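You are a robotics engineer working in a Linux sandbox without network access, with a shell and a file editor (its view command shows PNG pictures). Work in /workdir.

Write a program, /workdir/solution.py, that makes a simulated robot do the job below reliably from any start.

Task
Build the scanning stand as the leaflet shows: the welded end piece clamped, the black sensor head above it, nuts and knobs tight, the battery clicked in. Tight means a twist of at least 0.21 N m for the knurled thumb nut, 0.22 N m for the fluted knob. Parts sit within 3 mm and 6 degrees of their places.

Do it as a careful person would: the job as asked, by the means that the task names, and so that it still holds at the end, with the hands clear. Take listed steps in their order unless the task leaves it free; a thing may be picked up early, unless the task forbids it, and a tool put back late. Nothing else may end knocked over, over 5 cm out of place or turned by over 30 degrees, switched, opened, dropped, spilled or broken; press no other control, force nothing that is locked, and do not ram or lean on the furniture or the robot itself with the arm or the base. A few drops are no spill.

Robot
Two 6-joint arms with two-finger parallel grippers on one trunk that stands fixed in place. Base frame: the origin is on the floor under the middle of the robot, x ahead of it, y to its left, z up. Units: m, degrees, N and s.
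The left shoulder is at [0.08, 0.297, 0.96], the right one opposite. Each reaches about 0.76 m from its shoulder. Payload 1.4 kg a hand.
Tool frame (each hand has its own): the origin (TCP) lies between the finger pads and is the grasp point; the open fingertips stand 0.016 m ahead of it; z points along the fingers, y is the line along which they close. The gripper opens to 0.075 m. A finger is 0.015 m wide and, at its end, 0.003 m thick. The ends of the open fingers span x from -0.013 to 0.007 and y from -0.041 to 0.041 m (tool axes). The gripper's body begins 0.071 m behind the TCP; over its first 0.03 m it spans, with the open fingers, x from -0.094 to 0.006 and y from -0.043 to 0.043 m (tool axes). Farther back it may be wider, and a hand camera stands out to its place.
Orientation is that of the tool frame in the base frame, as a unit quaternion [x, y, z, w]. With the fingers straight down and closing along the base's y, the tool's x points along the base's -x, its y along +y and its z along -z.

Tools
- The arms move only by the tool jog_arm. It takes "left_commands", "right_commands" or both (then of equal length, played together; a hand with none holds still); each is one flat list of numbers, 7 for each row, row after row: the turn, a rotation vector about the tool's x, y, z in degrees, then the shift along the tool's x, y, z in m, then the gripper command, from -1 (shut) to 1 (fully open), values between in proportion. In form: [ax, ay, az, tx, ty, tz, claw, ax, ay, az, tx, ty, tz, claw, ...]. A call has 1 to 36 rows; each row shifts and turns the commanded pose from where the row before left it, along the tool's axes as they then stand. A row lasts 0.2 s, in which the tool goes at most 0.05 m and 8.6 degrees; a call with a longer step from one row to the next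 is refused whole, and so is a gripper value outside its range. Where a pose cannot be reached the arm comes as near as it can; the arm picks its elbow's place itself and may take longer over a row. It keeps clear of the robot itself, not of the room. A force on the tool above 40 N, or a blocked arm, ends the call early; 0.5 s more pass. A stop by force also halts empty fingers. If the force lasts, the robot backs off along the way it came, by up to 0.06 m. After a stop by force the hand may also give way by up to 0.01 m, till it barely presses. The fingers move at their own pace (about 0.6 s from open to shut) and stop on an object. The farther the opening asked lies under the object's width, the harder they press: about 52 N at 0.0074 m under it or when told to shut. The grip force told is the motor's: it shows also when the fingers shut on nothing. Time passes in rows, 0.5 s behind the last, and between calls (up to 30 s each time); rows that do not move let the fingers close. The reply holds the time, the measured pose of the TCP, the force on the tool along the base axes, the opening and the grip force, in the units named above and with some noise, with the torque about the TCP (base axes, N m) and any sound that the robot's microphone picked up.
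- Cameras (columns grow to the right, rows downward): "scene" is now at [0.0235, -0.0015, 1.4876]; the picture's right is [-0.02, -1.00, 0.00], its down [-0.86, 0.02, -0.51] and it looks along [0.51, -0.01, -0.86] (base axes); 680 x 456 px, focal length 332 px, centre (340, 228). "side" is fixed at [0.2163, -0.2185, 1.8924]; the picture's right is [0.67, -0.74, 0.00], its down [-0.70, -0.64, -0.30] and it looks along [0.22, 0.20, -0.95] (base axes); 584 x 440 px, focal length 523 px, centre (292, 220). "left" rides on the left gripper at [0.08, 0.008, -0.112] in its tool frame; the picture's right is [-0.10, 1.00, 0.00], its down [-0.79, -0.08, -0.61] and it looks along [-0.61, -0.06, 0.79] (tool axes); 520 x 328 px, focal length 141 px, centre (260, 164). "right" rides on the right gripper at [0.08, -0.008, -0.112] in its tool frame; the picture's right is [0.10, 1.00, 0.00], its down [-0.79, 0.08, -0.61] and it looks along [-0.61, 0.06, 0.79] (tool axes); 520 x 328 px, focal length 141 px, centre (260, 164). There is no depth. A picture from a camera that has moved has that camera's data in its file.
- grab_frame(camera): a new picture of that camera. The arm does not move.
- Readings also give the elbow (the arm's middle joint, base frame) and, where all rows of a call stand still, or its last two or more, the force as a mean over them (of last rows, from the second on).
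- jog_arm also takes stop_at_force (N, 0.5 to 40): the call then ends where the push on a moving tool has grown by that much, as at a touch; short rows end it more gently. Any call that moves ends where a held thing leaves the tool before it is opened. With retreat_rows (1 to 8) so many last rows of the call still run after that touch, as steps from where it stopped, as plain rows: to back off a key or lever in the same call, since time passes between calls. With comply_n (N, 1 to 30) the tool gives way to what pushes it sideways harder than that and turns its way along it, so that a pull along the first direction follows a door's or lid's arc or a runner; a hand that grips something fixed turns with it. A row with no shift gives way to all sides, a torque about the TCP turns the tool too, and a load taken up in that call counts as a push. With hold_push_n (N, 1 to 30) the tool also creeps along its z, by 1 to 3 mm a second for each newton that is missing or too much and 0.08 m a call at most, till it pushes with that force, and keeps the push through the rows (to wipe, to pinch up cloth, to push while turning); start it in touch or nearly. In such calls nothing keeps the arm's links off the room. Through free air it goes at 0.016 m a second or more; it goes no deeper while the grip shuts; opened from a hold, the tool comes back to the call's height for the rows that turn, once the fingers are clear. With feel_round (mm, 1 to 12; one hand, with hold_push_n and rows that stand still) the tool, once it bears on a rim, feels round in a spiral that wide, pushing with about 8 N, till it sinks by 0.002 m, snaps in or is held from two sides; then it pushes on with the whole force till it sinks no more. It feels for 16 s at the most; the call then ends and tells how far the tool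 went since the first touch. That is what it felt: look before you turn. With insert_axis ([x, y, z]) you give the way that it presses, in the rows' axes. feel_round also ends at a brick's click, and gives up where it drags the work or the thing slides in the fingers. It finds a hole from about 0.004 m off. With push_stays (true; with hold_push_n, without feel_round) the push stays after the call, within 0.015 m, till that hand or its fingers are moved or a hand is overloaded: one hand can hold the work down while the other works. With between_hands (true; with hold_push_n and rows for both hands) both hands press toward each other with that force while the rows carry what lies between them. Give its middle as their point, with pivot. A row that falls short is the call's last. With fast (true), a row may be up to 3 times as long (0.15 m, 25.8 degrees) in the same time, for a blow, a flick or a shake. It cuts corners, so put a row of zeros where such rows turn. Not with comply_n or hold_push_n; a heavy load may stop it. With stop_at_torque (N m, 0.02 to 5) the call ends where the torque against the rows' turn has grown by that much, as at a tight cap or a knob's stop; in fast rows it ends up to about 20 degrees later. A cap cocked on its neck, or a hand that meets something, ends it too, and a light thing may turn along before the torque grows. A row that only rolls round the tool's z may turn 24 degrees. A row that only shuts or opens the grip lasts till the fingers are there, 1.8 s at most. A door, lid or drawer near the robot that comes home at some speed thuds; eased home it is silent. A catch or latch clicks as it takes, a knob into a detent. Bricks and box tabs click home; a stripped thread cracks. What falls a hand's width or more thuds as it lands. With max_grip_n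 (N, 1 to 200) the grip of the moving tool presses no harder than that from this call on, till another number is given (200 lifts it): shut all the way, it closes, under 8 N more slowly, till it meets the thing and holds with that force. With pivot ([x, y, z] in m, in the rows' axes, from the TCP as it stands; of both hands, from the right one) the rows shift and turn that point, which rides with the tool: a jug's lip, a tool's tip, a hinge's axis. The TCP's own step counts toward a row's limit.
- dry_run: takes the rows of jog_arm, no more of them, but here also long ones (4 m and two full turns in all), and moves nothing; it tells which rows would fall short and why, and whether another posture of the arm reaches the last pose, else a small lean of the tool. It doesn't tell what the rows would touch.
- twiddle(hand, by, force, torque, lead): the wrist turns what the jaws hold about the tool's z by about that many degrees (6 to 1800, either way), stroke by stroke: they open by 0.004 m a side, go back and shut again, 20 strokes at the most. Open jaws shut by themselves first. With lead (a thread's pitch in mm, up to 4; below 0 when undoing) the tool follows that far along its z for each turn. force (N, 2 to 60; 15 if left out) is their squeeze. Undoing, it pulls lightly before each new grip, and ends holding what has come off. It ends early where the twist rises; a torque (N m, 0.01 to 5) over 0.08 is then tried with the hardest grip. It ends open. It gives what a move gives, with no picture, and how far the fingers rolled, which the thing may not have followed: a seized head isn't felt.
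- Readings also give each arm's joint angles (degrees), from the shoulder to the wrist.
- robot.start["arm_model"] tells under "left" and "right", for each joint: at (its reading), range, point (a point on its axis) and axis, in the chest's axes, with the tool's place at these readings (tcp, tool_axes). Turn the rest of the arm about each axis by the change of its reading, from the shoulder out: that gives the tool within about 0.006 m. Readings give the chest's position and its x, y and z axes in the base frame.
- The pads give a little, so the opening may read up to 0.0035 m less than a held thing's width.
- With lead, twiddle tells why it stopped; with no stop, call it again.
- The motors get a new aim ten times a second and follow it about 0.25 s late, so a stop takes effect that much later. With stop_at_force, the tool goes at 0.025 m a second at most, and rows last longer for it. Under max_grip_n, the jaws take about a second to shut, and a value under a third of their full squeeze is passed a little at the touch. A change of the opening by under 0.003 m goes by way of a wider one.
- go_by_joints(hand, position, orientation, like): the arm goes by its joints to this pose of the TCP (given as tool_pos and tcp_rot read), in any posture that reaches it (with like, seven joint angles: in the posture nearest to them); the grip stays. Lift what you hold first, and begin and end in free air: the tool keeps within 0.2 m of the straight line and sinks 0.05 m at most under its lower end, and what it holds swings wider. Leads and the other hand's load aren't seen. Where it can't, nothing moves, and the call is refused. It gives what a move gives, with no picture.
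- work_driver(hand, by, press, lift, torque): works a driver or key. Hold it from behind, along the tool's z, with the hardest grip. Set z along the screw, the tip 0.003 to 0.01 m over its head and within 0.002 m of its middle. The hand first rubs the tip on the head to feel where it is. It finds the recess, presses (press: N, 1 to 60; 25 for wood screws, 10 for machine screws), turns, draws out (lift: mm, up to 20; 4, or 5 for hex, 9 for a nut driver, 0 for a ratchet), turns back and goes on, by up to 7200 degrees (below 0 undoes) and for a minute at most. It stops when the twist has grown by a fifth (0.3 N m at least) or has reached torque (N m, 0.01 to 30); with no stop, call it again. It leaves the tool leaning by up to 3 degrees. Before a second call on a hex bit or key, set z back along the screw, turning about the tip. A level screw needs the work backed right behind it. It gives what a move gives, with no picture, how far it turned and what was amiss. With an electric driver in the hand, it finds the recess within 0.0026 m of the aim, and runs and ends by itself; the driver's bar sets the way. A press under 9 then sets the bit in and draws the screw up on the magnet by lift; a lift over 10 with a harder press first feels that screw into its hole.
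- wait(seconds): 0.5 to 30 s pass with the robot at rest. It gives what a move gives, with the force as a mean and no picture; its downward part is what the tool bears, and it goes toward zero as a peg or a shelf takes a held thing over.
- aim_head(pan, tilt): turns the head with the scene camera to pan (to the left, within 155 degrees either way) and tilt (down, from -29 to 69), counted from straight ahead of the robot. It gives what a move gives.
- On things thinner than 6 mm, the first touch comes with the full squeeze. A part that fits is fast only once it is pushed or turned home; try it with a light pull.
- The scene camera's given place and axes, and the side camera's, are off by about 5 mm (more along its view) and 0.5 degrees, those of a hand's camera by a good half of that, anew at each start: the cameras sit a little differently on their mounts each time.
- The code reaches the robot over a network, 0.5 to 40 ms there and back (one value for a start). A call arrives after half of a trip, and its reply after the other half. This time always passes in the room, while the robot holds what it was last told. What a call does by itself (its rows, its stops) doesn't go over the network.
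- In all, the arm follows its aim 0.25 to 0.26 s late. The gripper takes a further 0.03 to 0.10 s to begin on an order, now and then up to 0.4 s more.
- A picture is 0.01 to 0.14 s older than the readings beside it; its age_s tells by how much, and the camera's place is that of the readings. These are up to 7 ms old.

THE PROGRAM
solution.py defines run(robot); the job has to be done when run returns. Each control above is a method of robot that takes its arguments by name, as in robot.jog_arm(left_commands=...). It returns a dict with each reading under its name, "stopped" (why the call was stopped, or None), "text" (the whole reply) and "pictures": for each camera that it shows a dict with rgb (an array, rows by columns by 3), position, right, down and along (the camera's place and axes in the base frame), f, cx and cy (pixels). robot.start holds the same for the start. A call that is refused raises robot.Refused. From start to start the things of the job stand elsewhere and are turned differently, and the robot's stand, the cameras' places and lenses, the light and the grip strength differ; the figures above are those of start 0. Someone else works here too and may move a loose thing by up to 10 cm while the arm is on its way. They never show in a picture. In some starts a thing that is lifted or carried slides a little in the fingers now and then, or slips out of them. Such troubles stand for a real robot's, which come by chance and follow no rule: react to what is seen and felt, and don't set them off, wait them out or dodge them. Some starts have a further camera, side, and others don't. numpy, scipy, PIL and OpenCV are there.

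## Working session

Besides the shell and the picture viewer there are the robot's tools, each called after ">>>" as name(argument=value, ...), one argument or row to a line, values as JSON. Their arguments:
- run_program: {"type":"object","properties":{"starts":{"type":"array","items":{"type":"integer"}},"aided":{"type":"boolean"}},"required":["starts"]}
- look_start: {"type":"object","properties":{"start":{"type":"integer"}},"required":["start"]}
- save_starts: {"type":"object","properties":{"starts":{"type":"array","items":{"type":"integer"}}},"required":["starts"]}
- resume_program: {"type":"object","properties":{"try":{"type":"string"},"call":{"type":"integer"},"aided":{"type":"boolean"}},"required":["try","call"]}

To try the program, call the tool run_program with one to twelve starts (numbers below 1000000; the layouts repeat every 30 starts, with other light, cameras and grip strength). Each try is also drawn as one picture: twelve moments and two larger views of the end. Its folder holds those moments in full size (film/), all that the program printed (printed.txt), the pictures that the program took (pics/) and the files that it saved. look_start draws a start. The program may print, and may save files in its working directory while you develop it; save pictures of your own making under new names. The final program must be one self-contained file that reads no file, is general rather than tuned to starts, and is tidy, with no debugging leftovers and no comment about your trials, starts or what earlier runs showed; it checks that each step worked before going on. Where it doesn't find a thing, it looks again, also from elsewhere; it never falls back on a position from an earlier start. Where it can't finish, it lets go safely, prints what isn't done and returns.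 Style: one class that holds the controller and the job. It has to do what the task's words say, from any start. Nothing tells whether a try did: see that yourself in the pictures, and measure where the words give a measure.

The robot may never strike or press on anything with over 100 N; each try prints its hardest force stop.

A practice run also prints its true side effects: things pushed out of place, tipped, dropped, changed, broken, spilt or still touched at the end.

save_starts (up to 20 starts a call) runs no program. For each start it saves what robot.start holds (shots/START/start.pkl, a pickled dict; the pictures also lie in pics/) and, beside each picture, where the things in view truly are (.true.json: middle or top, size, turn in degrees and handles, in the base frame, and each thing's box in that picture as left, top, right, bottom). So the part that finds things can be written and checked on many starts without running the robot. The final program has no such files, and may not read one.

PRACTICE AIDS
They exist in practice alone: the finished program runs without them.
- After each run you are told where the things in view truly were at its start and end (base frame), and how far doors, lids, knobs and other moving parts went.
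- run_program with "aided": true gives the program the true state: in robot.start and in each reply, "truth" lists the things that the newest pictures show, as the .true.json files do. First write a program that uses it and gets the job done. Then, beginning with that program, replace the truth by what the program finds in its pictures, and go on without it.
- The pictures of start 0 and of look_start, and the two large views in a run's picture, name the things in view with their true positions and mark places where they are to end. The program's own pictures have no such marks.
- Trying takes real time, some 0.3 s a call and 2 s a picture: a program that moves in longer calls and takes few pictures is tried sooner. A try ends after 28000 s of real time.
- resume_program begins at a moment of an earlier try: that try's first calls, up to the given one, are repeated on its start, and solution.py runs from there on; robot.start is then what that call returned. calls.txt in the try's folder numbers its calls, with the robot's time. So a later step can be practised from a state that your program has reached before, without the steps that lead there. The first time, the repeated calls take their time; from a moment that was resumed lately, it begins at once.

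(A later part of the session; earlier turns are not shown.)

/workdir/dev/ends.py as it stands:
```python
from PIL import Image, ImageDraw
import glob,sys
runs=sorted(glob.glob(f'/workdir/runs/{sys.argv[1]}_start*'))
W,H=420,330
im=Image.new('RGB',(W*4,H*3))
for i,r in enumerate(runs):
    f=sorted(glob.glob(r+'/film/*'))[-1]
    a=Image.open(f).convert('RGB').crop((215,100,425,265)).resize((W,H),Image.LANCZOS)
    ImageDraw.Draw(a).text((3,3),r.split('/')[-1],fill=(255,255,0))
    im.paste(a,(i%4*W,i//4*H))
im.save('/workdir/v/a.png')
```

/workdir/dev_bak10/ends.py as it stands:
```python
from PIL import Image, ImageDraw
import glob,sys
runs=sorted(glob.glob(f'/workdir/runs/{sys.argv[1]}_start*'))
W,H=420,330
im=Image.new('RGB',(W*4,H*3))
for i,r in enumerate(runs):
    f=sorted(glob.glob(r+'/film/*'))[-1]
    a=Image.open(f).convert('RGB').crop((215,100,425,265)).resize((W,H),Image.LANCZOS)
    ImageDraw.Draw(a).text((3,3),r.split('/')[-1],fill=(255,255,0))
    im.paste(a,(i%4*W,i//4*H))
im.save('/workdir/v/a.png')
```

View /workdir/v/a.png

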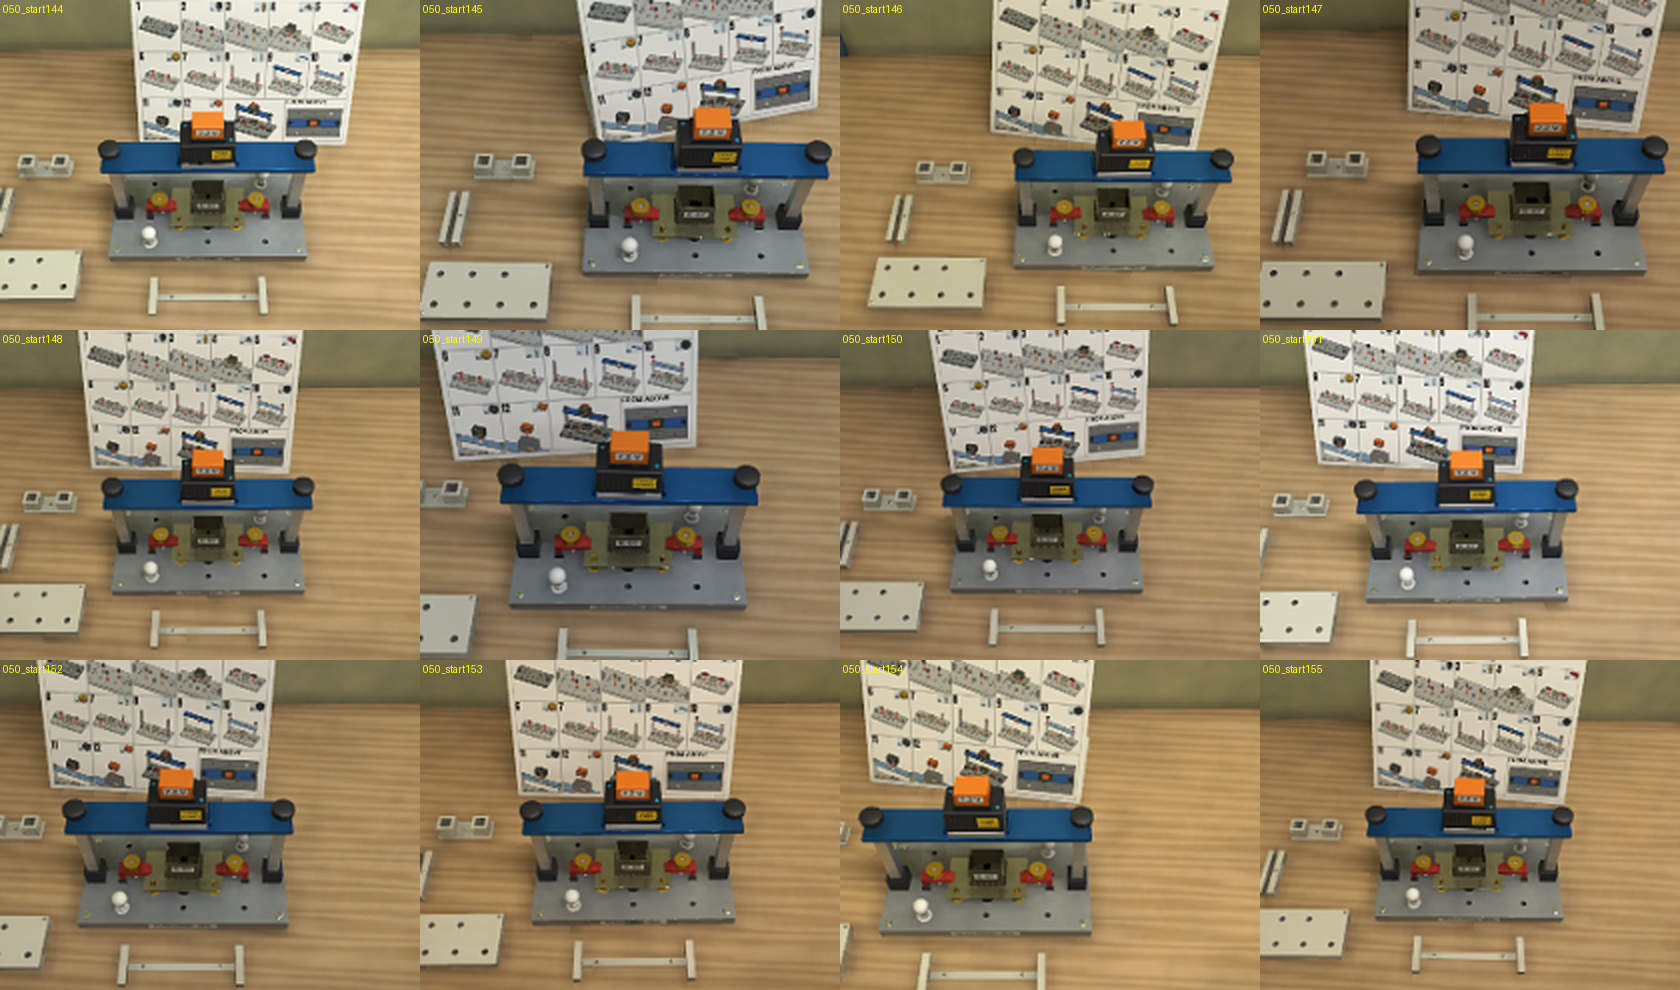

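>>> run_program(
  starts=[156,157,158,159,160,161,162,163,164,165,166,167],
)

```text
start 156: the program ran to its end; ended at 2904 s after 1587 calls; force stops 0; side effects: none; picture: runs/051_start156/film.png
truly, at the start (base frame, m): rest button middle [0.288, 0.389, 0.754], turned -98.0 degrees; rest button middle [0.479, 0.135, 0.754], turned 153.0 degrees; rest button middle [0.776, 0.193, 0.754], turned -60.0 degrees; locating pin middle [0.277, 0.196, 0.761], turned 97.0 degrees; locating pin middle [0.607, 0.358, 0.761], turned 14.0 degrees; reference target middle [0.278, 0.24, 0.768], turned -66.0 degrees; reference target middle [0.654, 0.094, 0.768], turned 91.0 degrees; welded end piece middle [0.469, -0.487, 0.761], turned 144.0 degrees; strap clamp middle [0.333, 0.333, 0.746], turned -177.0 degrees; strap clamp middle [0.656, 0.03, 0.746], turned -84.0 degrees; square post middle [0.595, 0.25, 0.83], turned -90.0 degrees; square post middle [0.595, 0.186, 0.83], turned -90.0 degrees; sensor bridge middle [0.326, -0.1, 0.762], turned -90.0 degrees; black sensor head middle [0.463, -0.313, 0.78], turned -84.0 degrees; knurled thumb nut middle [0.279, 0.135, 0.748], turned 140.0 degrees; knurled thumb nut middle [0.651, 0.157, 0.748], turned 167.0 degrees
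truly, at the end (base frame, m): rest button middle [0.455, -0.1, 0.762], turned -68.0 degrees; rest button middle [0.509, -0.15, 0.762], turned 34.0 degrees; rest button middle [0.509, -0.05, 0.762], turned -30.0 degrees; locating pin middle [0.455, -0.15, 0.768], turned -66.0 degrees; locating pin middle [0.455, -0.05, 0.768], turned 30.0 degrees; reference target middle [0.42, 0.0, 0.776], turned -113.0 degrees; reference target middle [0.544, -0.2, 0.776], turned 150.0 degrees; welded end piece middle [0.482, -0.101, 0.797], turned -90.0 degrees; strap clamp middle [0.483, -0.019, 0.775], turned 90.0 degrees; strap clamp middle [0.482, -0.181, 0.775], turned -90.0 degrees; square post middle [0.482, 0.048, 0.848], turned -1.0 degrees; square post middle [0.482, -0.248, 0.848], turned -91.0 degrees; sensor bridge middle [0.482, -0.1, 0.922], turned 90.0 degrees; black sensor head middle [0.482, -0.1, 0.94], turned -91.0 degrees; knurled thumb nut middle [0.482, -0.184, 0.797], turned 8.0 degrees; knurled thumb nut middle [0.482, -0.016, 0.797], turned 88.0 degrees
Mishap: the strap clamp slipped out of the fingers.

start 157: the program ran to its end; ended at 2561 s after 1439 calls; force stops 0; side effects: none; picture: runs/051_start157/film.png
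truly, at the start (base frame, m): rest button middle [0.343, 0.551, 0.754], turned -56.0 degrees; rest button middle [0.548, 0.523, 0.754], turned 108.0 degrees; rest button middle [0.525, 0.48, 0.754], turned -114.0 degrees; locating pin middle [0.261, 0.442, 0.761], turned -34.0 degrees; locating pin middle [0.486, 0.377, 0.761], turned -150.0 degrees; reference target middle [0.298, 0.321, 0.768], turned -25.0 degrees; reference target middle [0.615, 0.207, 0.768], turned -111.0 degrees; welded end piece middle [0.349, -0.255, 0.761], turned -121.0 degrees; strap clamp middle [0.732, 0.459, 0.746], turned -153.0 degrees; strap clamp middle [0.656, 0.314, 0.746], turned -99.0 degrees; square post middle [0.595, 0.4, 0.83], turned -90.0 degrees; square post middle [0.595, 0.336, 0.83], turned -90.0 degrees; sensor bridge middle [0.326, 0.05, 0.762], turned -90.0 degrees; black sensor head middle [0.67, -0.229, 0.78], turned -111.0 degrees; knurled thumb nut middle [0.405, 0.487, 0.748], turned 66.0 degrees; knurled thumb nut middle [0.635, 0.152, 0.748], turned 136.0 degrees
truly, at the end (base frame, m): rest button middle [0.455, 0.05, 0.762], turned -27.0 degrees; rest button middle [0.509, 0.1, 0.762], turned 135.0 degrees; rest button middle [0.509, 0.0, 0.762], turned -79.0 degrees; locating pin middle [0.455, 0.1, 0.768], turned -152.0 degrees; locating pin middle [0.455, 0.0, 0.768], turned 155.0 degrees; reference target middle [0.42, 0.15, 0.776], turned 140.0 degrees; reference target middle [0.544, -0.05, 0.776], turned -169.0 degrees; welded end piece middle [0.482, 0.05, 0.797], turned -90.0 degrees; strap clamp middle [0.482, 0.131, 0.775], turned 90.0 degrees; strap clamp middle [0.481, -0.031, 0.775], turned -88.0 degrees; square post middle [0.482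, 0.198, 0.848], turned -1.0 degrees; square post middle [0.482, -0.098, 0.848], turned -1.0 degrees; sensor bridge middle [0.482, 0.05, 0.922], turned 90.0 degrees; black sensor head middle [0.481, 0.05, 0.94], turned -89.0 degrees; knurled thumb nut middle [0.482, 0.134, 0.797], turned 158.0 degrees; knurled thumb nut middle [0.482, -0.034, 0.797], turned 155.0 degrees

start 158: the program ran to its end; ended at 2452 s after 1458 calls; force stops 0; side effects: none; picture: runs/051_start158/film.png
truly, at the start (base frame, m): rest button middle [0.283, 0.386, 0.754], turned 64.0 degrees; rest button middle [0.59, 0.077, 0.754], turned 139.0 degrees; rest button middle [0.445, 0.415, 0.754], turned -12.0 degrees; locating pin middle [0.279, 0.195, 0.761], turned -37.0 degrees; locating pin middle [0.642, 0.325, 0.761], turned 5.0 degrees; reference target middle [0.559, 0.171, 0.768], turned -69.0 degrees; reference target middle [0.444, 0.263, 0.768], turned 103.0 degrees; welded end piece middle [0.388, -0.538, 0.761], turned -9.0 degrees; strap clamp middle [0.536, 0.424, 0.746], turned -100.0 degrees; strap clamp middle [0.478, 0.191, 0.746], turned 55.0 degrees; square post middle [0.595, 0.3, 0.83], turned -90.0 degrees; square post middle [0.595, 0.236, 0.83], turned -90.0 degrees; sensor bridge middle [0.326, -0.05, 0.762], turned -90.0 degrees; black sensor head middle [0.374, -0.279, 0.78], turned -66.0 degrees; knurled thumb nut middle [0.292, 0.313, 0.748], turned -146.0 degrees; knurled thumb nut middle [0.541, 0.229, 0.748], turned -98.0 degrees
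truly, at the end (base frame, m): rest button middle [0.455, -0.05, 0.762], turned 89.0 degrees; locating pin middle [0.455, -0.1, 0.768], turned 16.0 degrees; reference target middle [0.544, -0.15, 0.776], turned -84.0 degrees; reference target middle [0.42, 0.05, 0.776], turned -79.0 degrees; welded end piece middle [0.482, -0.05, 0.797], turned -90.0 degrees; strap clamp middle [0.482, 0.031, 0.775], turned 90.0 degrees; strap clamp middle [0.482, -0.13, 0.775], turned -90.0 degrees; square post middle [0.482, 0.098, 0.849], turned -91.0 degrees; square post middle [0.482, -0.198, 0.848], turned 179.0 degrees; sensor bridge middle [0.483, -0.05, 0.922], turned -90.0 degrees; black sensor head middle [0.483, -0.05, 0.94], turned 90.0 degrees; knurled thumb nut middle [0.482, 0.034, 0.797], turned -115.0 degrees; knurled thumb nut middle [0.482, -0.134, 0.797], turned 177.0 degrees; fluted knob middle [0.483, 0.098, 0.933], turned 119.0 degrees; fluted knob middle [0.483, -0.198, 0.933], turned 0.0 degrees; sensor battery middle [0.483, -0.05, 0.988], turned -89.0 degrees
Mishap: the strap clamp slipped out of the fingers.
Mishap: the battery slipped out of the fingers.

start 159: the program ran to its end; ended at 2663 s after 1632 calls; force stops 0; side effects: none; picture: runs/051_start159/film.png
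truly, at the start (base frame, m): rest button middle [0.319, 0.471, 0.754], turned 7.0 degrees; rest button middle [0.503, 0.262, 0.754], turned -151.0 degrees; rest button middle [0.58, 0.23, 0.754], turned 176.0 degrees; locating pin middle [0.542, 0.431, 0.761], turned -114.0 degrees; locating pin middle [0.49, 0.196, 0.761], turned -163.0 degrees; reference target middle [0.532, 0.512, 0.768], turned 40.0 degrees; reference target middle [0.655, 0.144, 0.768], turned 24.0 degrees; welded end piece middle [0.388, -0.374, 0.761], turned -24.0 degrees; strap clamp middle [0.488, 0.354, 0.754], turned -150.0 degrees; strap clamp middle [0.567, 0.375, 0.754], turned -90.0 degrees; square post middle [0.645, 0.35, 0.83], turned -90.0 degrees; square post middle [0.645, 0.286, 0.83], turned -90.0 degrees; sensor bridge middle [0.376, 0.0, 0.762], turned -90.0 degrees; black sensor head middle [0.488, -0.217, 0.78], turned 60.0 degrees; knurled thumb nut middle [0.328, 0.241, 0.748], turned 153.0 degrees; knurled thumb nut middle [0.568, 0.29, 0.748], turned 24.0 degrees
truly, at the end (base frame, m): rest button middle [0.505, 0.0, 0.762], turned 56.0 degrees; rest button middle [0.559, 0.05, 0.762], turned -93.0 degrees; rest button middle [0.559, -0.05, 0.762], turned 118.0 degrees; locating pin middle [0.505, 0.05, 0.768], turned -81.0 degrees; locating pin middle [0.505, -0.05, 0.768], turned -91.0 degrees; reference target middle [0.47, 0.1, 0.776], turned -76.0 degrees; reference target middle [0.594, -0.1, 0.776], turned 44.0 degrees; welded end piece middle [0.533, 0.0, 0.797], turned -90.0 degrees; strap clamp middle [0.532, -0.081, 0.775], turned -90.0 degrees; strap clamp middle [0.533, 0.081, 0.775], turned 93.0 degrees; square post middle [0.532, 0.148,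 0.849], turned -91.0 degrees; square post middle [0.532, -0.148, 0.848], turned -91.0 degrees; sensor bridge middle [0.532, 0.0, 0.922], turned -90.0 degrees; black sensor head middle [0.531, 0.0, 0.94], turned 91.0 degrees; knurled thumb nut middle [0.532, 0.084, 0.797], turned -62.0 degrees; knurled thumb nut middle [0.532, -0.084, 0.797], turned -32.0 degrees
Mishap: the fluted knob does not go into its seat.

start 160: the program ran to its end; ended at 2752 s after 1553 calls; force stops 0; side effects: none; picture: runs/051_start160/film.png
truly, at the start (base frame, m): rest button middle [0.285, 0.239, 0.754], turned -23.0 degrees; rest button middle [0.635, 0.147, 0.754], turned 103.0 degrees; rest button middle [0.487, 0.283, 0.754], turned -93.0 degrees; locating pin middle [0.447, 0.194, 0.748], turned 90.0 degrees; locating pin middle [0.591, 0.157, 0.761], turned 49.0 degrees; reference target middle [0.469, 0.233, 0.768], turned 6.0 degrees; reference target middle [0.614, 0.006, 0.768], turned -68.0 degrees; welded end piece middle [0.33, -0.349, 0.761], turned -179.0 degrees; strap clamp middle [0.395, 0.45, 0.746], turned -23.0 degrees; strap clamp middle [0.529, 0.203, 0.746], turned -18.0 degrees; square post middle [0.595, 0.3, 0.83], turned -90.0 degrees; square post middle [0.595, 0.236, 0.83], turned -90.0 degrees; sensor bridge middle [0.326, -0.05, 0.762], turned -90.0 degrees; black sensor head middle [0.424, -0.243, 0.78], turned -179.0 degrees; knurled thumb nut middle [0.396, 0.393, 0.748], turned -72.0 degrees; knurled thumb nut middle [0.649, 0.264, 0.748], turned -141.0 degrees
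truly, at the end (base frame, m): rest button middle [0.455, -0.05, 0.762], turned -47.0 degrees; rest button middle [0.509, -0.1, 0.762], turned 64.0 degrees; rest button middle [0.509, 0.0, 0.762], turned -56.0 degrees; locating pin middle [0.455, 0.0, 0.768], turned -41.0 degrees; locating pin middle [0.455, -0.1, 0.768], turned 12.0 degrees; reference target middle [0.42, 0.05, 0.776], turned 169.0 degrees; reference target middle [0.544, -0.15, 0.776], turned -140.0 degrees; welded end piece middle [0.482, -0.05, 0.797], turned -90.0 degrees; strap clamp middle [0.482, 0.031, 0.775], turned 90.0 degrees; strap clamp middle [0.481, -0.131, 0.775], turned -87.0 degrees; square post middle [0.482, -0.198, 0.848], turned 179.0 degrees; square post middle [0.482, 0.098, 0.848], turned -91.0 degrees; sensor bridge middle [0.482, -0.051, 0.922], turned 90.0 degrees; black sensor head middle [0.482, -0.051, 0.94], turned -90.0 degrees; knurled thumb nut middle [0.482, 0.034, 0.797], turned -56.0 degrees; knurled thumb nut middle [0.482, -0.134, 0.797], turned 114.0 degrees
Mishap: the rest button slipped out of the fingers.

start 161: the program ran to its end; ended at 2741 s after 1555 calls; force stops 0; side effects: none; picture: runs/051_start161/film.png
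truly, at the start (base frame, m): rest button middle [0.279, 0.184, 0.754], turned -52.0 degrees; rest button middle [0.532, 0.222, 0.754], turned 129.0 degrees; rest button middle [0.573, 0.134, 0.754], turned -43.0 degrees; locating pin middle [0.721, 0.125, 0.761], turned 139.0 degrees; locating pin middle [0.303, 0.377, 0.761], turned 177.0 degrees; reference target middle [0.718, 0.241, 0.768], turned 66.0 degrees; reference target middle [0.656, 0.327, 0.768], turned 79.0 degrees; welded end piece middle [0.359, -0.344, 0.761], turned 154.0 degrees; strap clamp middle [0.46, 0.285, 0.746], turned 142.0 degrees; strap clamp middle [0.521, 0.285, 0.746], turned -119.0 degrees; square post middle [0.595, 0.3, 0.83], turned -90.0 degrees; square post middle [0.595, 0.236, 0.83], turned -90.0 degrees; sensor bridge middle [0.326, -0.05, 0.762], turned -90.0 degrees; black sensor head middle [0.642, -0.499, 0.78], turned 115.0 degrees; knurled thumb nut middle [0.481, 0.432, 0.748], turned 105.0 degrees; knurled thumb nut middle [0.643, 0.115, 0.748], turned -117.0 degrees
truly, at the end (base frame, m): rest button middle [0.455, -0.05, 0.762], turned 170.0 degrees; rest button middle [0.509, -0.1, 0.762], turned -141.0 degrees; locating pin middle [0.455, -0.1, 0.768], turned 101.0 degrees; locating pin middle [0.455, 0.0, 0.768], turned -145.0 degrees; reference target middle [0.544, -0.15, 0.776], turned 67.0 degrees; reference target middle [0.42, 0.05, 0.776], turned 123.0 degrees; welded end piece middle [0.482, -0.05, 0.797], turned -90.0 degrees; strap clamp middle [0.483, -0.131, 0.775], turned -90.0 degrees; strap clamp middle [0.481, 0.03, 0.775], turned 90.0 degrees; square post middle [0.482, 0.098, 0.848], turned -91.0 degrees; square post middle [0.482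, -0.198, 0.848], turned 179.0 degrees; sensor bridge middle [0.482, -0.049, 0.922], turned -90.0 degrees; black sensor head middle [0.482, -0.049, 0.94], turned -91.0 degrees; knurled thumb nut middle [0.482, 0.034, 0.797], turned 77.0 degrees; knurled thumb nut middle [0.482, -0.134, 0.797], turned 173.0 degrees; fluted knob middle [0.482, -0.198, 0.933], turned -46.0 degrees
Mishap: the locating pin has been moved.
Mishap: the welded end piece has been moved.
Mishap: the left arm does not reach so far.

start 162: the program ran to its end; ended at 2476 s after 1498 calls; force stops 0; side effects: none; picture: runs/051_start162/film.png
truly, at the start (base frame, m): rest button middle [0.473, 0.548, 0.754], turned -180.0 degrees; rest button middle [0.443, 0.3, 0.754], turned -76.0 degrees; rest button middle [0.537, 0.376, 0.754], turned -133.0 degrees; locating pin middle [0.586, 0.516, 0.761], turned -57.0 degrees; locating pin middle [0.598, 0.328, 0.761], turned -148.0 degrees; reference target middle [0.362, 0.58, 0.768], turned -38.0 degrees; reference target middle [0.361, 0.199, 0.763], turned 133.0 degrees; welded end piece middle [0.336, -0.284, 0.761], turned -19.0 degrees; strap clamp middle [0.288, 0.353, 0.746], turned -159.0 degrees; strap clamp middle [0.517, 0.32, 0.746], turned -62.0 degrees; square post middle [0.595, 0.45, 0.83], turned -90.0 degrees; square post middle [0.595, 0.386, 0.83], turned -90.0 degrees; sensor bridge middle [0.326, 0.1, 0.762], turned -90.0 degrees; black sensor head middle [0.584, -0.266, 0.78], turned 107.0 degrees; knurled thumb nut middle [0.273, 0.439, 0.748], turned -108.0 degrees; knurled thumb nut middle [0.611, 0.231, 0.748], turned 33.0 degrees
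truly, at the end (base frame, m): rest button middle [0.509, 0.05, 0.762], turned -66.0 degrees; rest button middle [0.509, 0.15, 0.762], turned -148.0 degrees; locating pin middle [0.455, 0.15, 0.768], turned 27.0 degrees; locating pin middle [0.455, 0.05, 0.768], turned -163.0 degrees; reference target middle [0.42, 0.2, 0.776], turned 84.0 degrees; reference target middle [0.544, 0.0, 0.776], turned -10.0 degrees; welded end piece middle [0.482, 0.1, 0.797], turned -90.0 degrees; strap clamp middle [0.482, 0.181, 0.775], turned 90.0 degrees; strap clamp middle [0.482, 0.02, 0.775], turned -89.0 degrees; square post middle [0.482, 0.248, 0.848], turned -91.0 degrees; square post middle [0.482, -0.048, 0.848], turned -91.0 degrees; sensor bridge middle [0.482, 0.099, 0.922], turned 90.0 degrees; black sensor head middle [0.482, 0.099, 0.94], turned 89.0 degrees; knurled thumb nut middle [0.482, 0.184, 0.797], turned 176.0 degrees; knurled thumb nut middle [0.482, 0.016, 0.797], turned -19.0 degrees; fluted knob middle [0.482, -0.048, 0.933], turned -20.0 degrees

start 163: the program ran to its end; ended at 2263 s after 1279 calls; force stops 0; side effects: none; picture: runs/051_start163/film.png
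truly, at the start (base frame, m): rest button middle [0.699, 0.354, 0.754], turned 19.0 degrees; rest button middle [0.423, 0.363, 0.754], turned 3.0 degrees; rest button middle [0.605, 0.13, 0.754], turned -42.0 degrees; locating pin middle [0.483, 0.305, 0.761], turned -10.0 degrees; locating pin middle [0.363, 0.47, 0.761], turned 48.0 degrees; reference target middle [0.484, 0.5, 0.768], turned 158.0 degrees; reference target middle [0.271, 0.198, 0.768], turned 159.0 degrees; welded end piece middle [0.372, -0.344, 0.761], turned 143.0 degrees; strap clamp middle [0.489, 0.365, 0.754], turned -140.0 degrees; strap clamp middle [0.525, 0.232, 0.746], turned 16.0 degrees; square post middle [0.595, 0.35, 0.83], turned -90.0 degrees; square post middle [0.595, 0.286, 0.83], turned -90.0 degrees; sensor bridge middle [0.326, 0.0, 0.762], turned -90.0 degrees; black sensor head middle [0.668, -0.489, 0.78], turned -175.0 degrees; knurled thumb nut middle [0.276, 0.283, 0.748], turned -5.0 degrees; knurled thumb nut middle [0.453, 0.222, 0.748], turned -151.0 degrees
truly, at the end (base frame, m): rest button middle [0.455, 0.0, 0.762], turned 101.0 degrees; rest button middle [0.509, 0.05, 0.762], turned -134.0 degrees; rest button middle [0.509, -0.05, 0.762], turned -57.0 degrees; locating pin middle [0.455, -0.05, 0.768], turned -135.0 degrees; locating pin middle [0.455, 0.05, 0.768], turned -169.0 degrees; reference target middle [0.42, 0.1, 0.776], turned 129.0 degrees; reference target middle [0.544, -0.1, 0.776], turned 113.0 degrees; welded end piece middle [0.482, 0.0, 0.797], turned -90.0 degrees; strap clamp middle [0.482, 0.08, 0.775], turned 90.0 degrees; strap clamp middle [0.482, -0.081, 0.775], turned -90.0 degrees; square post middle [0.482, 0.148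, 0.849], turned -91.0 degrees; square post middle [0.482, -0.148, 0.849], turned 179.0 degrees; sensor bridge middle [0.482, 0.0, 0.922], turned -90.0 degrees; black sensor head middle [0.481, 0.0, 0.94], turned -92.0 degrees; knurled thumb nut middle [0.482, 0.084, 0.797], turned 99.0 degrees; knurled thumb nut middle [0.482, -0.084, 0.797], turned 41.0 degrees

start 164: the program ran to its end; ended at 2888 s after 1670 calls; force stops 0; side effects: none; picture: runs/051_start164/film.png
truly, at the start (base frame, m): rest button middle [0.303, 0.404, 0.754], turned -57.0 degrees; rest button middle [0.478, 0.301, 0.754], turned 11.0 degrees; rest button middle [0.727, 0.405, 0.754], turned 134.0 degrees; locating pin middle [0.604, 0.128, 0.761], turned -113.0 degrees; locating pin middle [0.344, 0.239, 0.761], turned 107.0 degrees; reference target middle [0.535, 0.32, 0.768], turned -138.0 degrees; reference target middle [0.6, 0.234, 0.768], turned 168.0 degrees; welded end piece middle [0.484, -0.309, 0.761], turned -98.0 degrees; strap clamp middle [0.447, 0.524, 0.746], turned -91.0 degrees; strap clamp middle [0.509, 0.451, 0.754], turned 108.0 degrees; square post middle [0.595, 0.4, 0.83], turned -90.0 degrees; square post middle [0.595, 0.336, 0.83], turned -90.0 degrees; sensor bridge middle [0.326, 0.05, 0.762], turned -90.0 degrees; black sensor head middle [0.478, -0.169, 0.78], turned -101.0 degrees; knurled thumb nut middle [0.274, 0.265, 0.748], turned 152.0 degrees; knurled thumb nut middle [0.552, 0.542, 0.748], turned 142.0 degrees
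truly, at the end (base frame, m): rest button middle [0.509, 0.0, 0.762], turned 39.0 degrees; rest button middle [0.509, 0.1, 0.762], turned 173.0 degrees; locating pin middle [0.455, 0.0, 0.768], turned -70.0 degrees; locating pin middle [0.455, 0.1, 0.768], turned 146.0 degrees; reference target middle [0.42, 0.15, 0.776], turned -16.0 degrees; reference target middle [0.544, -0.05, 0.776], turned 94.0 degrees; welded end piece middle [0.482, 0.05, 0.797], turned -90.0 degrees; strap clamp middle [0.482, 0.131, 0.775], turned 90.0 degrees; strap clamp middle [0.482, -0.031, 0.775], turned -90.0 degrees; square post middle [0.482, -0.098, 0.848], turned -91.0 degrees; square post middle [0.482, 0.198, 0.848], turned -91.0 degrees; sensor bridge middle [0.482, 0.05, 0.922], turned 90.0 degrees; black sensor head middle [0.482, 0.05, 0.94], turned -90.0 degrees; knurled thumb nut middle [0.482, -0.034, 0.797], turned -26.0 degrees; knurled thumb nut middle [0.482, 0.134, 0.797], turned 86.0 degrees; fluted knob middle [0.482, -0.098, 0.933], turned 61.0 degrees
Mishap: a rest button is nowhere to be seen.

start 165: the program ran to its end; ended at 2712 s after 1612 calls; force stops 0; side effects: none; picture: runs/051_start165/film.png
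truly, at the start (base frame, m): rest button middle [0.326, 0.326, 0.754], turned 126.0 degrees; rest button middle [0.558, 0.325, 0.754], turned 104.0 degrees; rest button middle [0.385, 0.254, 0.754], turned -154.0 degrees; locating pin middle [0.594, 0.321, 0.761], turned 87.0 degrees; locating pin middle [0.507, 0.308, 0.761], turned -53.0 degrees; reference target middle [0.364, 0.492, 0.768], turned 17.0 degrees; reference target middle [0.489, 0.259, 0.768], turned -21.0 degrees; welded end piece middle [0.394, -0.247, 0.761], turned -178.0 degrees; strap clamp middle [0.465, 0.378, 0.756], turned -29.0 degrees; strap clamp middle [0.555, 0.388, 0.753], turned -96.0 degrees; square post middle [0.645, 0.4, 0.83], turned -90.0 degrees; square post middle [0.645, 0.336, 0.83], turned -90.0 degrees; sensor bridge middle [0.376, 0.05, 0.762], turned -90.0 degrees; black sensor head middle [0.442, -0.397, 0.78], turned -24.0 degrees; knurled thumb nut middle [0.542, 0.537, 0.748], turned 25.0 degrees; knurled thumb nut middle [0.79, 0.339, 0.748], turned 29.0 degrees
truly, at the end (base frame, m): rest button middle [0.505, 0.05, 0.762], turned -172.0 degrees; rest button middle [0.559, 0.1, 0.762], turned 36.0 degrees; rest button middle [0.559, 0.0, 0.762], turned -104.0 degrees; locating pin middle [0.505, 0.1, 0.768], turned -169.0 degrees; locating pin middle [0.505, 0.0, 0.768], turned 170.0 degrees; reference target middle [0.47, 0.15, 0.776], turned -2.0 degrees; reference target middle [0.594, -0.05, 0.776], turned 47.0 degrees; welded end piece middle [0.532, 0.05, 0.797], turned -90.0 degrees; strap clamp middle [0.531, -0.031, 0.775], turned -89.0 degrees; strap clamp middle [0.532, 0.131, 0.775], turned 92.0 degrees; square post middle [0.532, -0.098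, 0.848], turned -91.0 degrees; square post middle [0.532, 0.198, 0.848], turned -91.0 degrees; sensor bridge middle [0.532, 0.049, 0.922], turned -90.0 degrees; black sensor head middle [0.531, 0.05, 0.94], turned -90.0 degrees; knurled thumb nut middle [0.532, 0.134, 0.797], turned -31.0 degrees; knurled thumb nut middle [0.532, -0.034, 0.797], turned 54.0 degrees

start 166: the program ran to its end; ended at 2435 s after 1447 calls; force stops 0; side effects: none; picture: runs/051_start166/film.png
truly, at the start (base frame, m): rest button middle [0.725, 0.264, 0.754], turned -170.0 degrees; rest button middle [0.269, 0.073, 0.754], turned 22.0 degrees; rest button middle [0.323, 0.454, 0.754], turned 66.0 degrees; locating pin middle [0.457, 0.237, 0.761], turned 60.0 degrees; locating pin middle [0.299, 0.196, 0.761], turned -154.0 degrees; reference target middle [0.677, 0.226, 0.768], turned 36.0 degrees; reference target middle [0.272, 0.246, 0.768], turned -133.0 degrees; welded end piece middle [0.397, -0.286, 0.761], turned -154.0 degrees; strap clamp middle [0.463, 0.375, 0.754], turned -90.0 degrees; strap clamp middle [0.517, 0.375, 0.754], turned -90.0 degrees; square post middle [0.595, 0.35, 0.83], turned -90.0 degrees; square post middle [0.595, 0.286, 0.83], turned -90.0 degrees; sensor bridge middle [0.326, 0.0, 0.762], turned -90.0 degrees; black sensor head middle [0.798, -0.332, 0.78], turned 32.0 degrees; knurled thumb nut middle [0.386, 0.519, 0.748], turned -11.0 degrees; knurled thumb nut middle [0.626, 0.227, 0.748], turned -67.0 degrees
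truly, at the end (base frame, m): rest button middle [0.509, 0.05, 0.762], turned -173.0 degrees; rest button middle [0.509, -0.05, 0.762], turned 98.0 degrees; rest button middle [0.455, 0.0, 0.762], turned -65.0 degrees; locating pin middle [0.455, -0.05, 0.768], turned 123.0 degrees; locating pin middle [0.455, 0.05, 0.768], turned -158.0 degrees; reference target middle [0.544, -0.1, 0.776], turned -23.0 degrees; reference target middle [0.42, 0.1, 0.776], turned 179.0 degrees; welded end piece middle [0.482, 0.0, 0.797], turned -90.0 degrees; strap clamp middle [0.481, 0.081, 0.775], turned 89.0 degrees; strap clamp middle [0.481, -0.081, 0.775], turned -90.0 degrees; square post middle [0.482, 0.148, 0.848], turned -91.0 degrees; square post middle [0.482, -0.148, 0.848], turned 179.0 degrees; sensor bridge middle [0.482, 0.0, 0.922], turned -90.0 degrees; black sensor head middle [0.481, -0.001, 0.94], turned 90.0 degrees; knurled thumb nut middle [0.482, 0.084, 0.797], turned -125.0 degrees; knurled thumb nut middle [0.482, -0.084, 0.797], turned -179.0 degrees

start 167: the program ran to its end; ended at 2382 s after 1337 calls; force stops 1, the hardest at 40 N; side effects: none; picture: runs/051_start167/film.png
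truly, at the start (base frame, m): rest button middle [0.44, 0.164, 0.754], turned -120.0 degrees; rest button middle [0.627, 0.116, 0.754], turned -166.0 degrees; rest button middle [0.603, 0.167, 0.754], turned 142.0 degrees; locating pin middle [0.284, 0.224, 0.761], turned 154.0 degrees; locating pin middle [0.289, 0.375, 0.761], turned -43.0 degrees; reference target middle [0.302, 0.447, 0.768], turned -128.0 degrees; reference target middle [0.399, 0.424, 0.768], turned 55.0 degrees; welded end piece middle [0.409, -0.451, 0.761], turned -146.0 degrees; strap clamp middle [0.463, 0.325, 0.754], turned -90.0 degrees; strap clamp middle [0.517, 0.325, 0.754], turned -90.0 degrees; square post middle [0.595, 0.3, 0.83], turned -90.0 degrees; square post middle [0.595, 0.236, 0.83], turned -90.0 degrees; sensor bridge middle [0.326, -0.05, 0.762], turned -90.0 degrees; black sensor head middle [0.759, -0.344, 0.78], turned -99.0 degrees; knurled thumb nut middle [0.479, 0.23, 0.748], turned 154.0 degrees; knurled thumb nut middle [0.679, 0.274, 0.748], turned 167.0 degrees
truly, at the end (base frame, m): rest button middle [0.509, 0.0, 0.762], turned -35.0 degrees; rest button middle [0.509, -0.1, 0.762], turned -148.0 degrees; rest button middle [0.455, -0.05, 0.762], turned 151.0 degrees; locating pin middle [0.455, 0.0, 0.768], turned 103.0 degrees; reference target middle [0.42, 0.05, 0.776], turned 77.0 degrees; reference target middle [0.544, -0.15, 0.776], turned 29.0 degrees; welded end piece middle [0.482, -0.05, 0.797], turned -90.0 degrees; strap clamp middle [0.482, 0.031, 0.775], turned 90.0 degrees; strap clamp middle [0.482, -0.131, 0.775], turned -90.0 degrees; square post middle [0.482, 0.097, 0.848], turned -90.0 degrees; square post middle [0.482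, -0.198, 0.849], turned 179.0 degrees; sensor bridge middle [0.483, -0.05, 0.922], turned 90.0 degrees; black sensor head middle [0.483, -0.05, 0.94], turned -90.0 degrees; knurled thumb nut middle [0.482, -0.134, 0.797], turned -2.0 degrees; knurled thumb nut middle [0.482, 0.034, 0.797], turned 126.0 degrees; fluted knob middle [0.482, 0.097, 0.933], turned 144.0 degrees
```

```bash
cd /workdir; rm -f v/*; python3 dev/ends.py 051; cmp solution.py clean_050.py && echo same; grep -c "Not done" runs/05[01]*/printed.txt | grep -v ':0'; grep -h "Mishap" runs/05[01]*/printed.txt | sort | uniq -c; grep -l slipped runs/05[01]*/printed.txt | wc -l; grep -v "jog_arm$\|go_by_joints$\|grab_frame$\|aim_head$" runs/051_start167/calls.txt | head -5
```

```text
same
      1 Mishap: a rest button is nowhere to be seen.
      1 Mishap: the battery does not go into its seat.
      1 Mishap: the battery slipped out of the fingers.
      1 Mishap: the black sensor head is not where it was.
      2 Mishap: the black sensor head slipped out of the fingers.
      1 Mishap: the fluted knob does not go into its seat.
      2 Mishap: the fluted knob does not sit in its place.
      1 Mishap: the fluted knob is not where it was.
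      1 Mishap: the knurled thumb nut has been moved.
      2 Mishap: the knurled thumb nut slipped out of the fingers.
      1 Mishap: the left arm does not reach so far.
      1 Mishap: the locating pin has been moved.
      2 Mishap: the rest button has been moved.
      2 Mishap: the rest button is not where it was.
      1 Mishap: the rest button slipped out of the fingers.
      1 Mishap: the right arm does not reach so far.
      1 Mishap: the sensor bridge does not sit in its place.
      1 Mishap: the square post slipped out of the fingers.
      3 Mishap: the strap clamp slipped out of the fingers.
      1 Mishap: the welded end piece has been moved.
7
```

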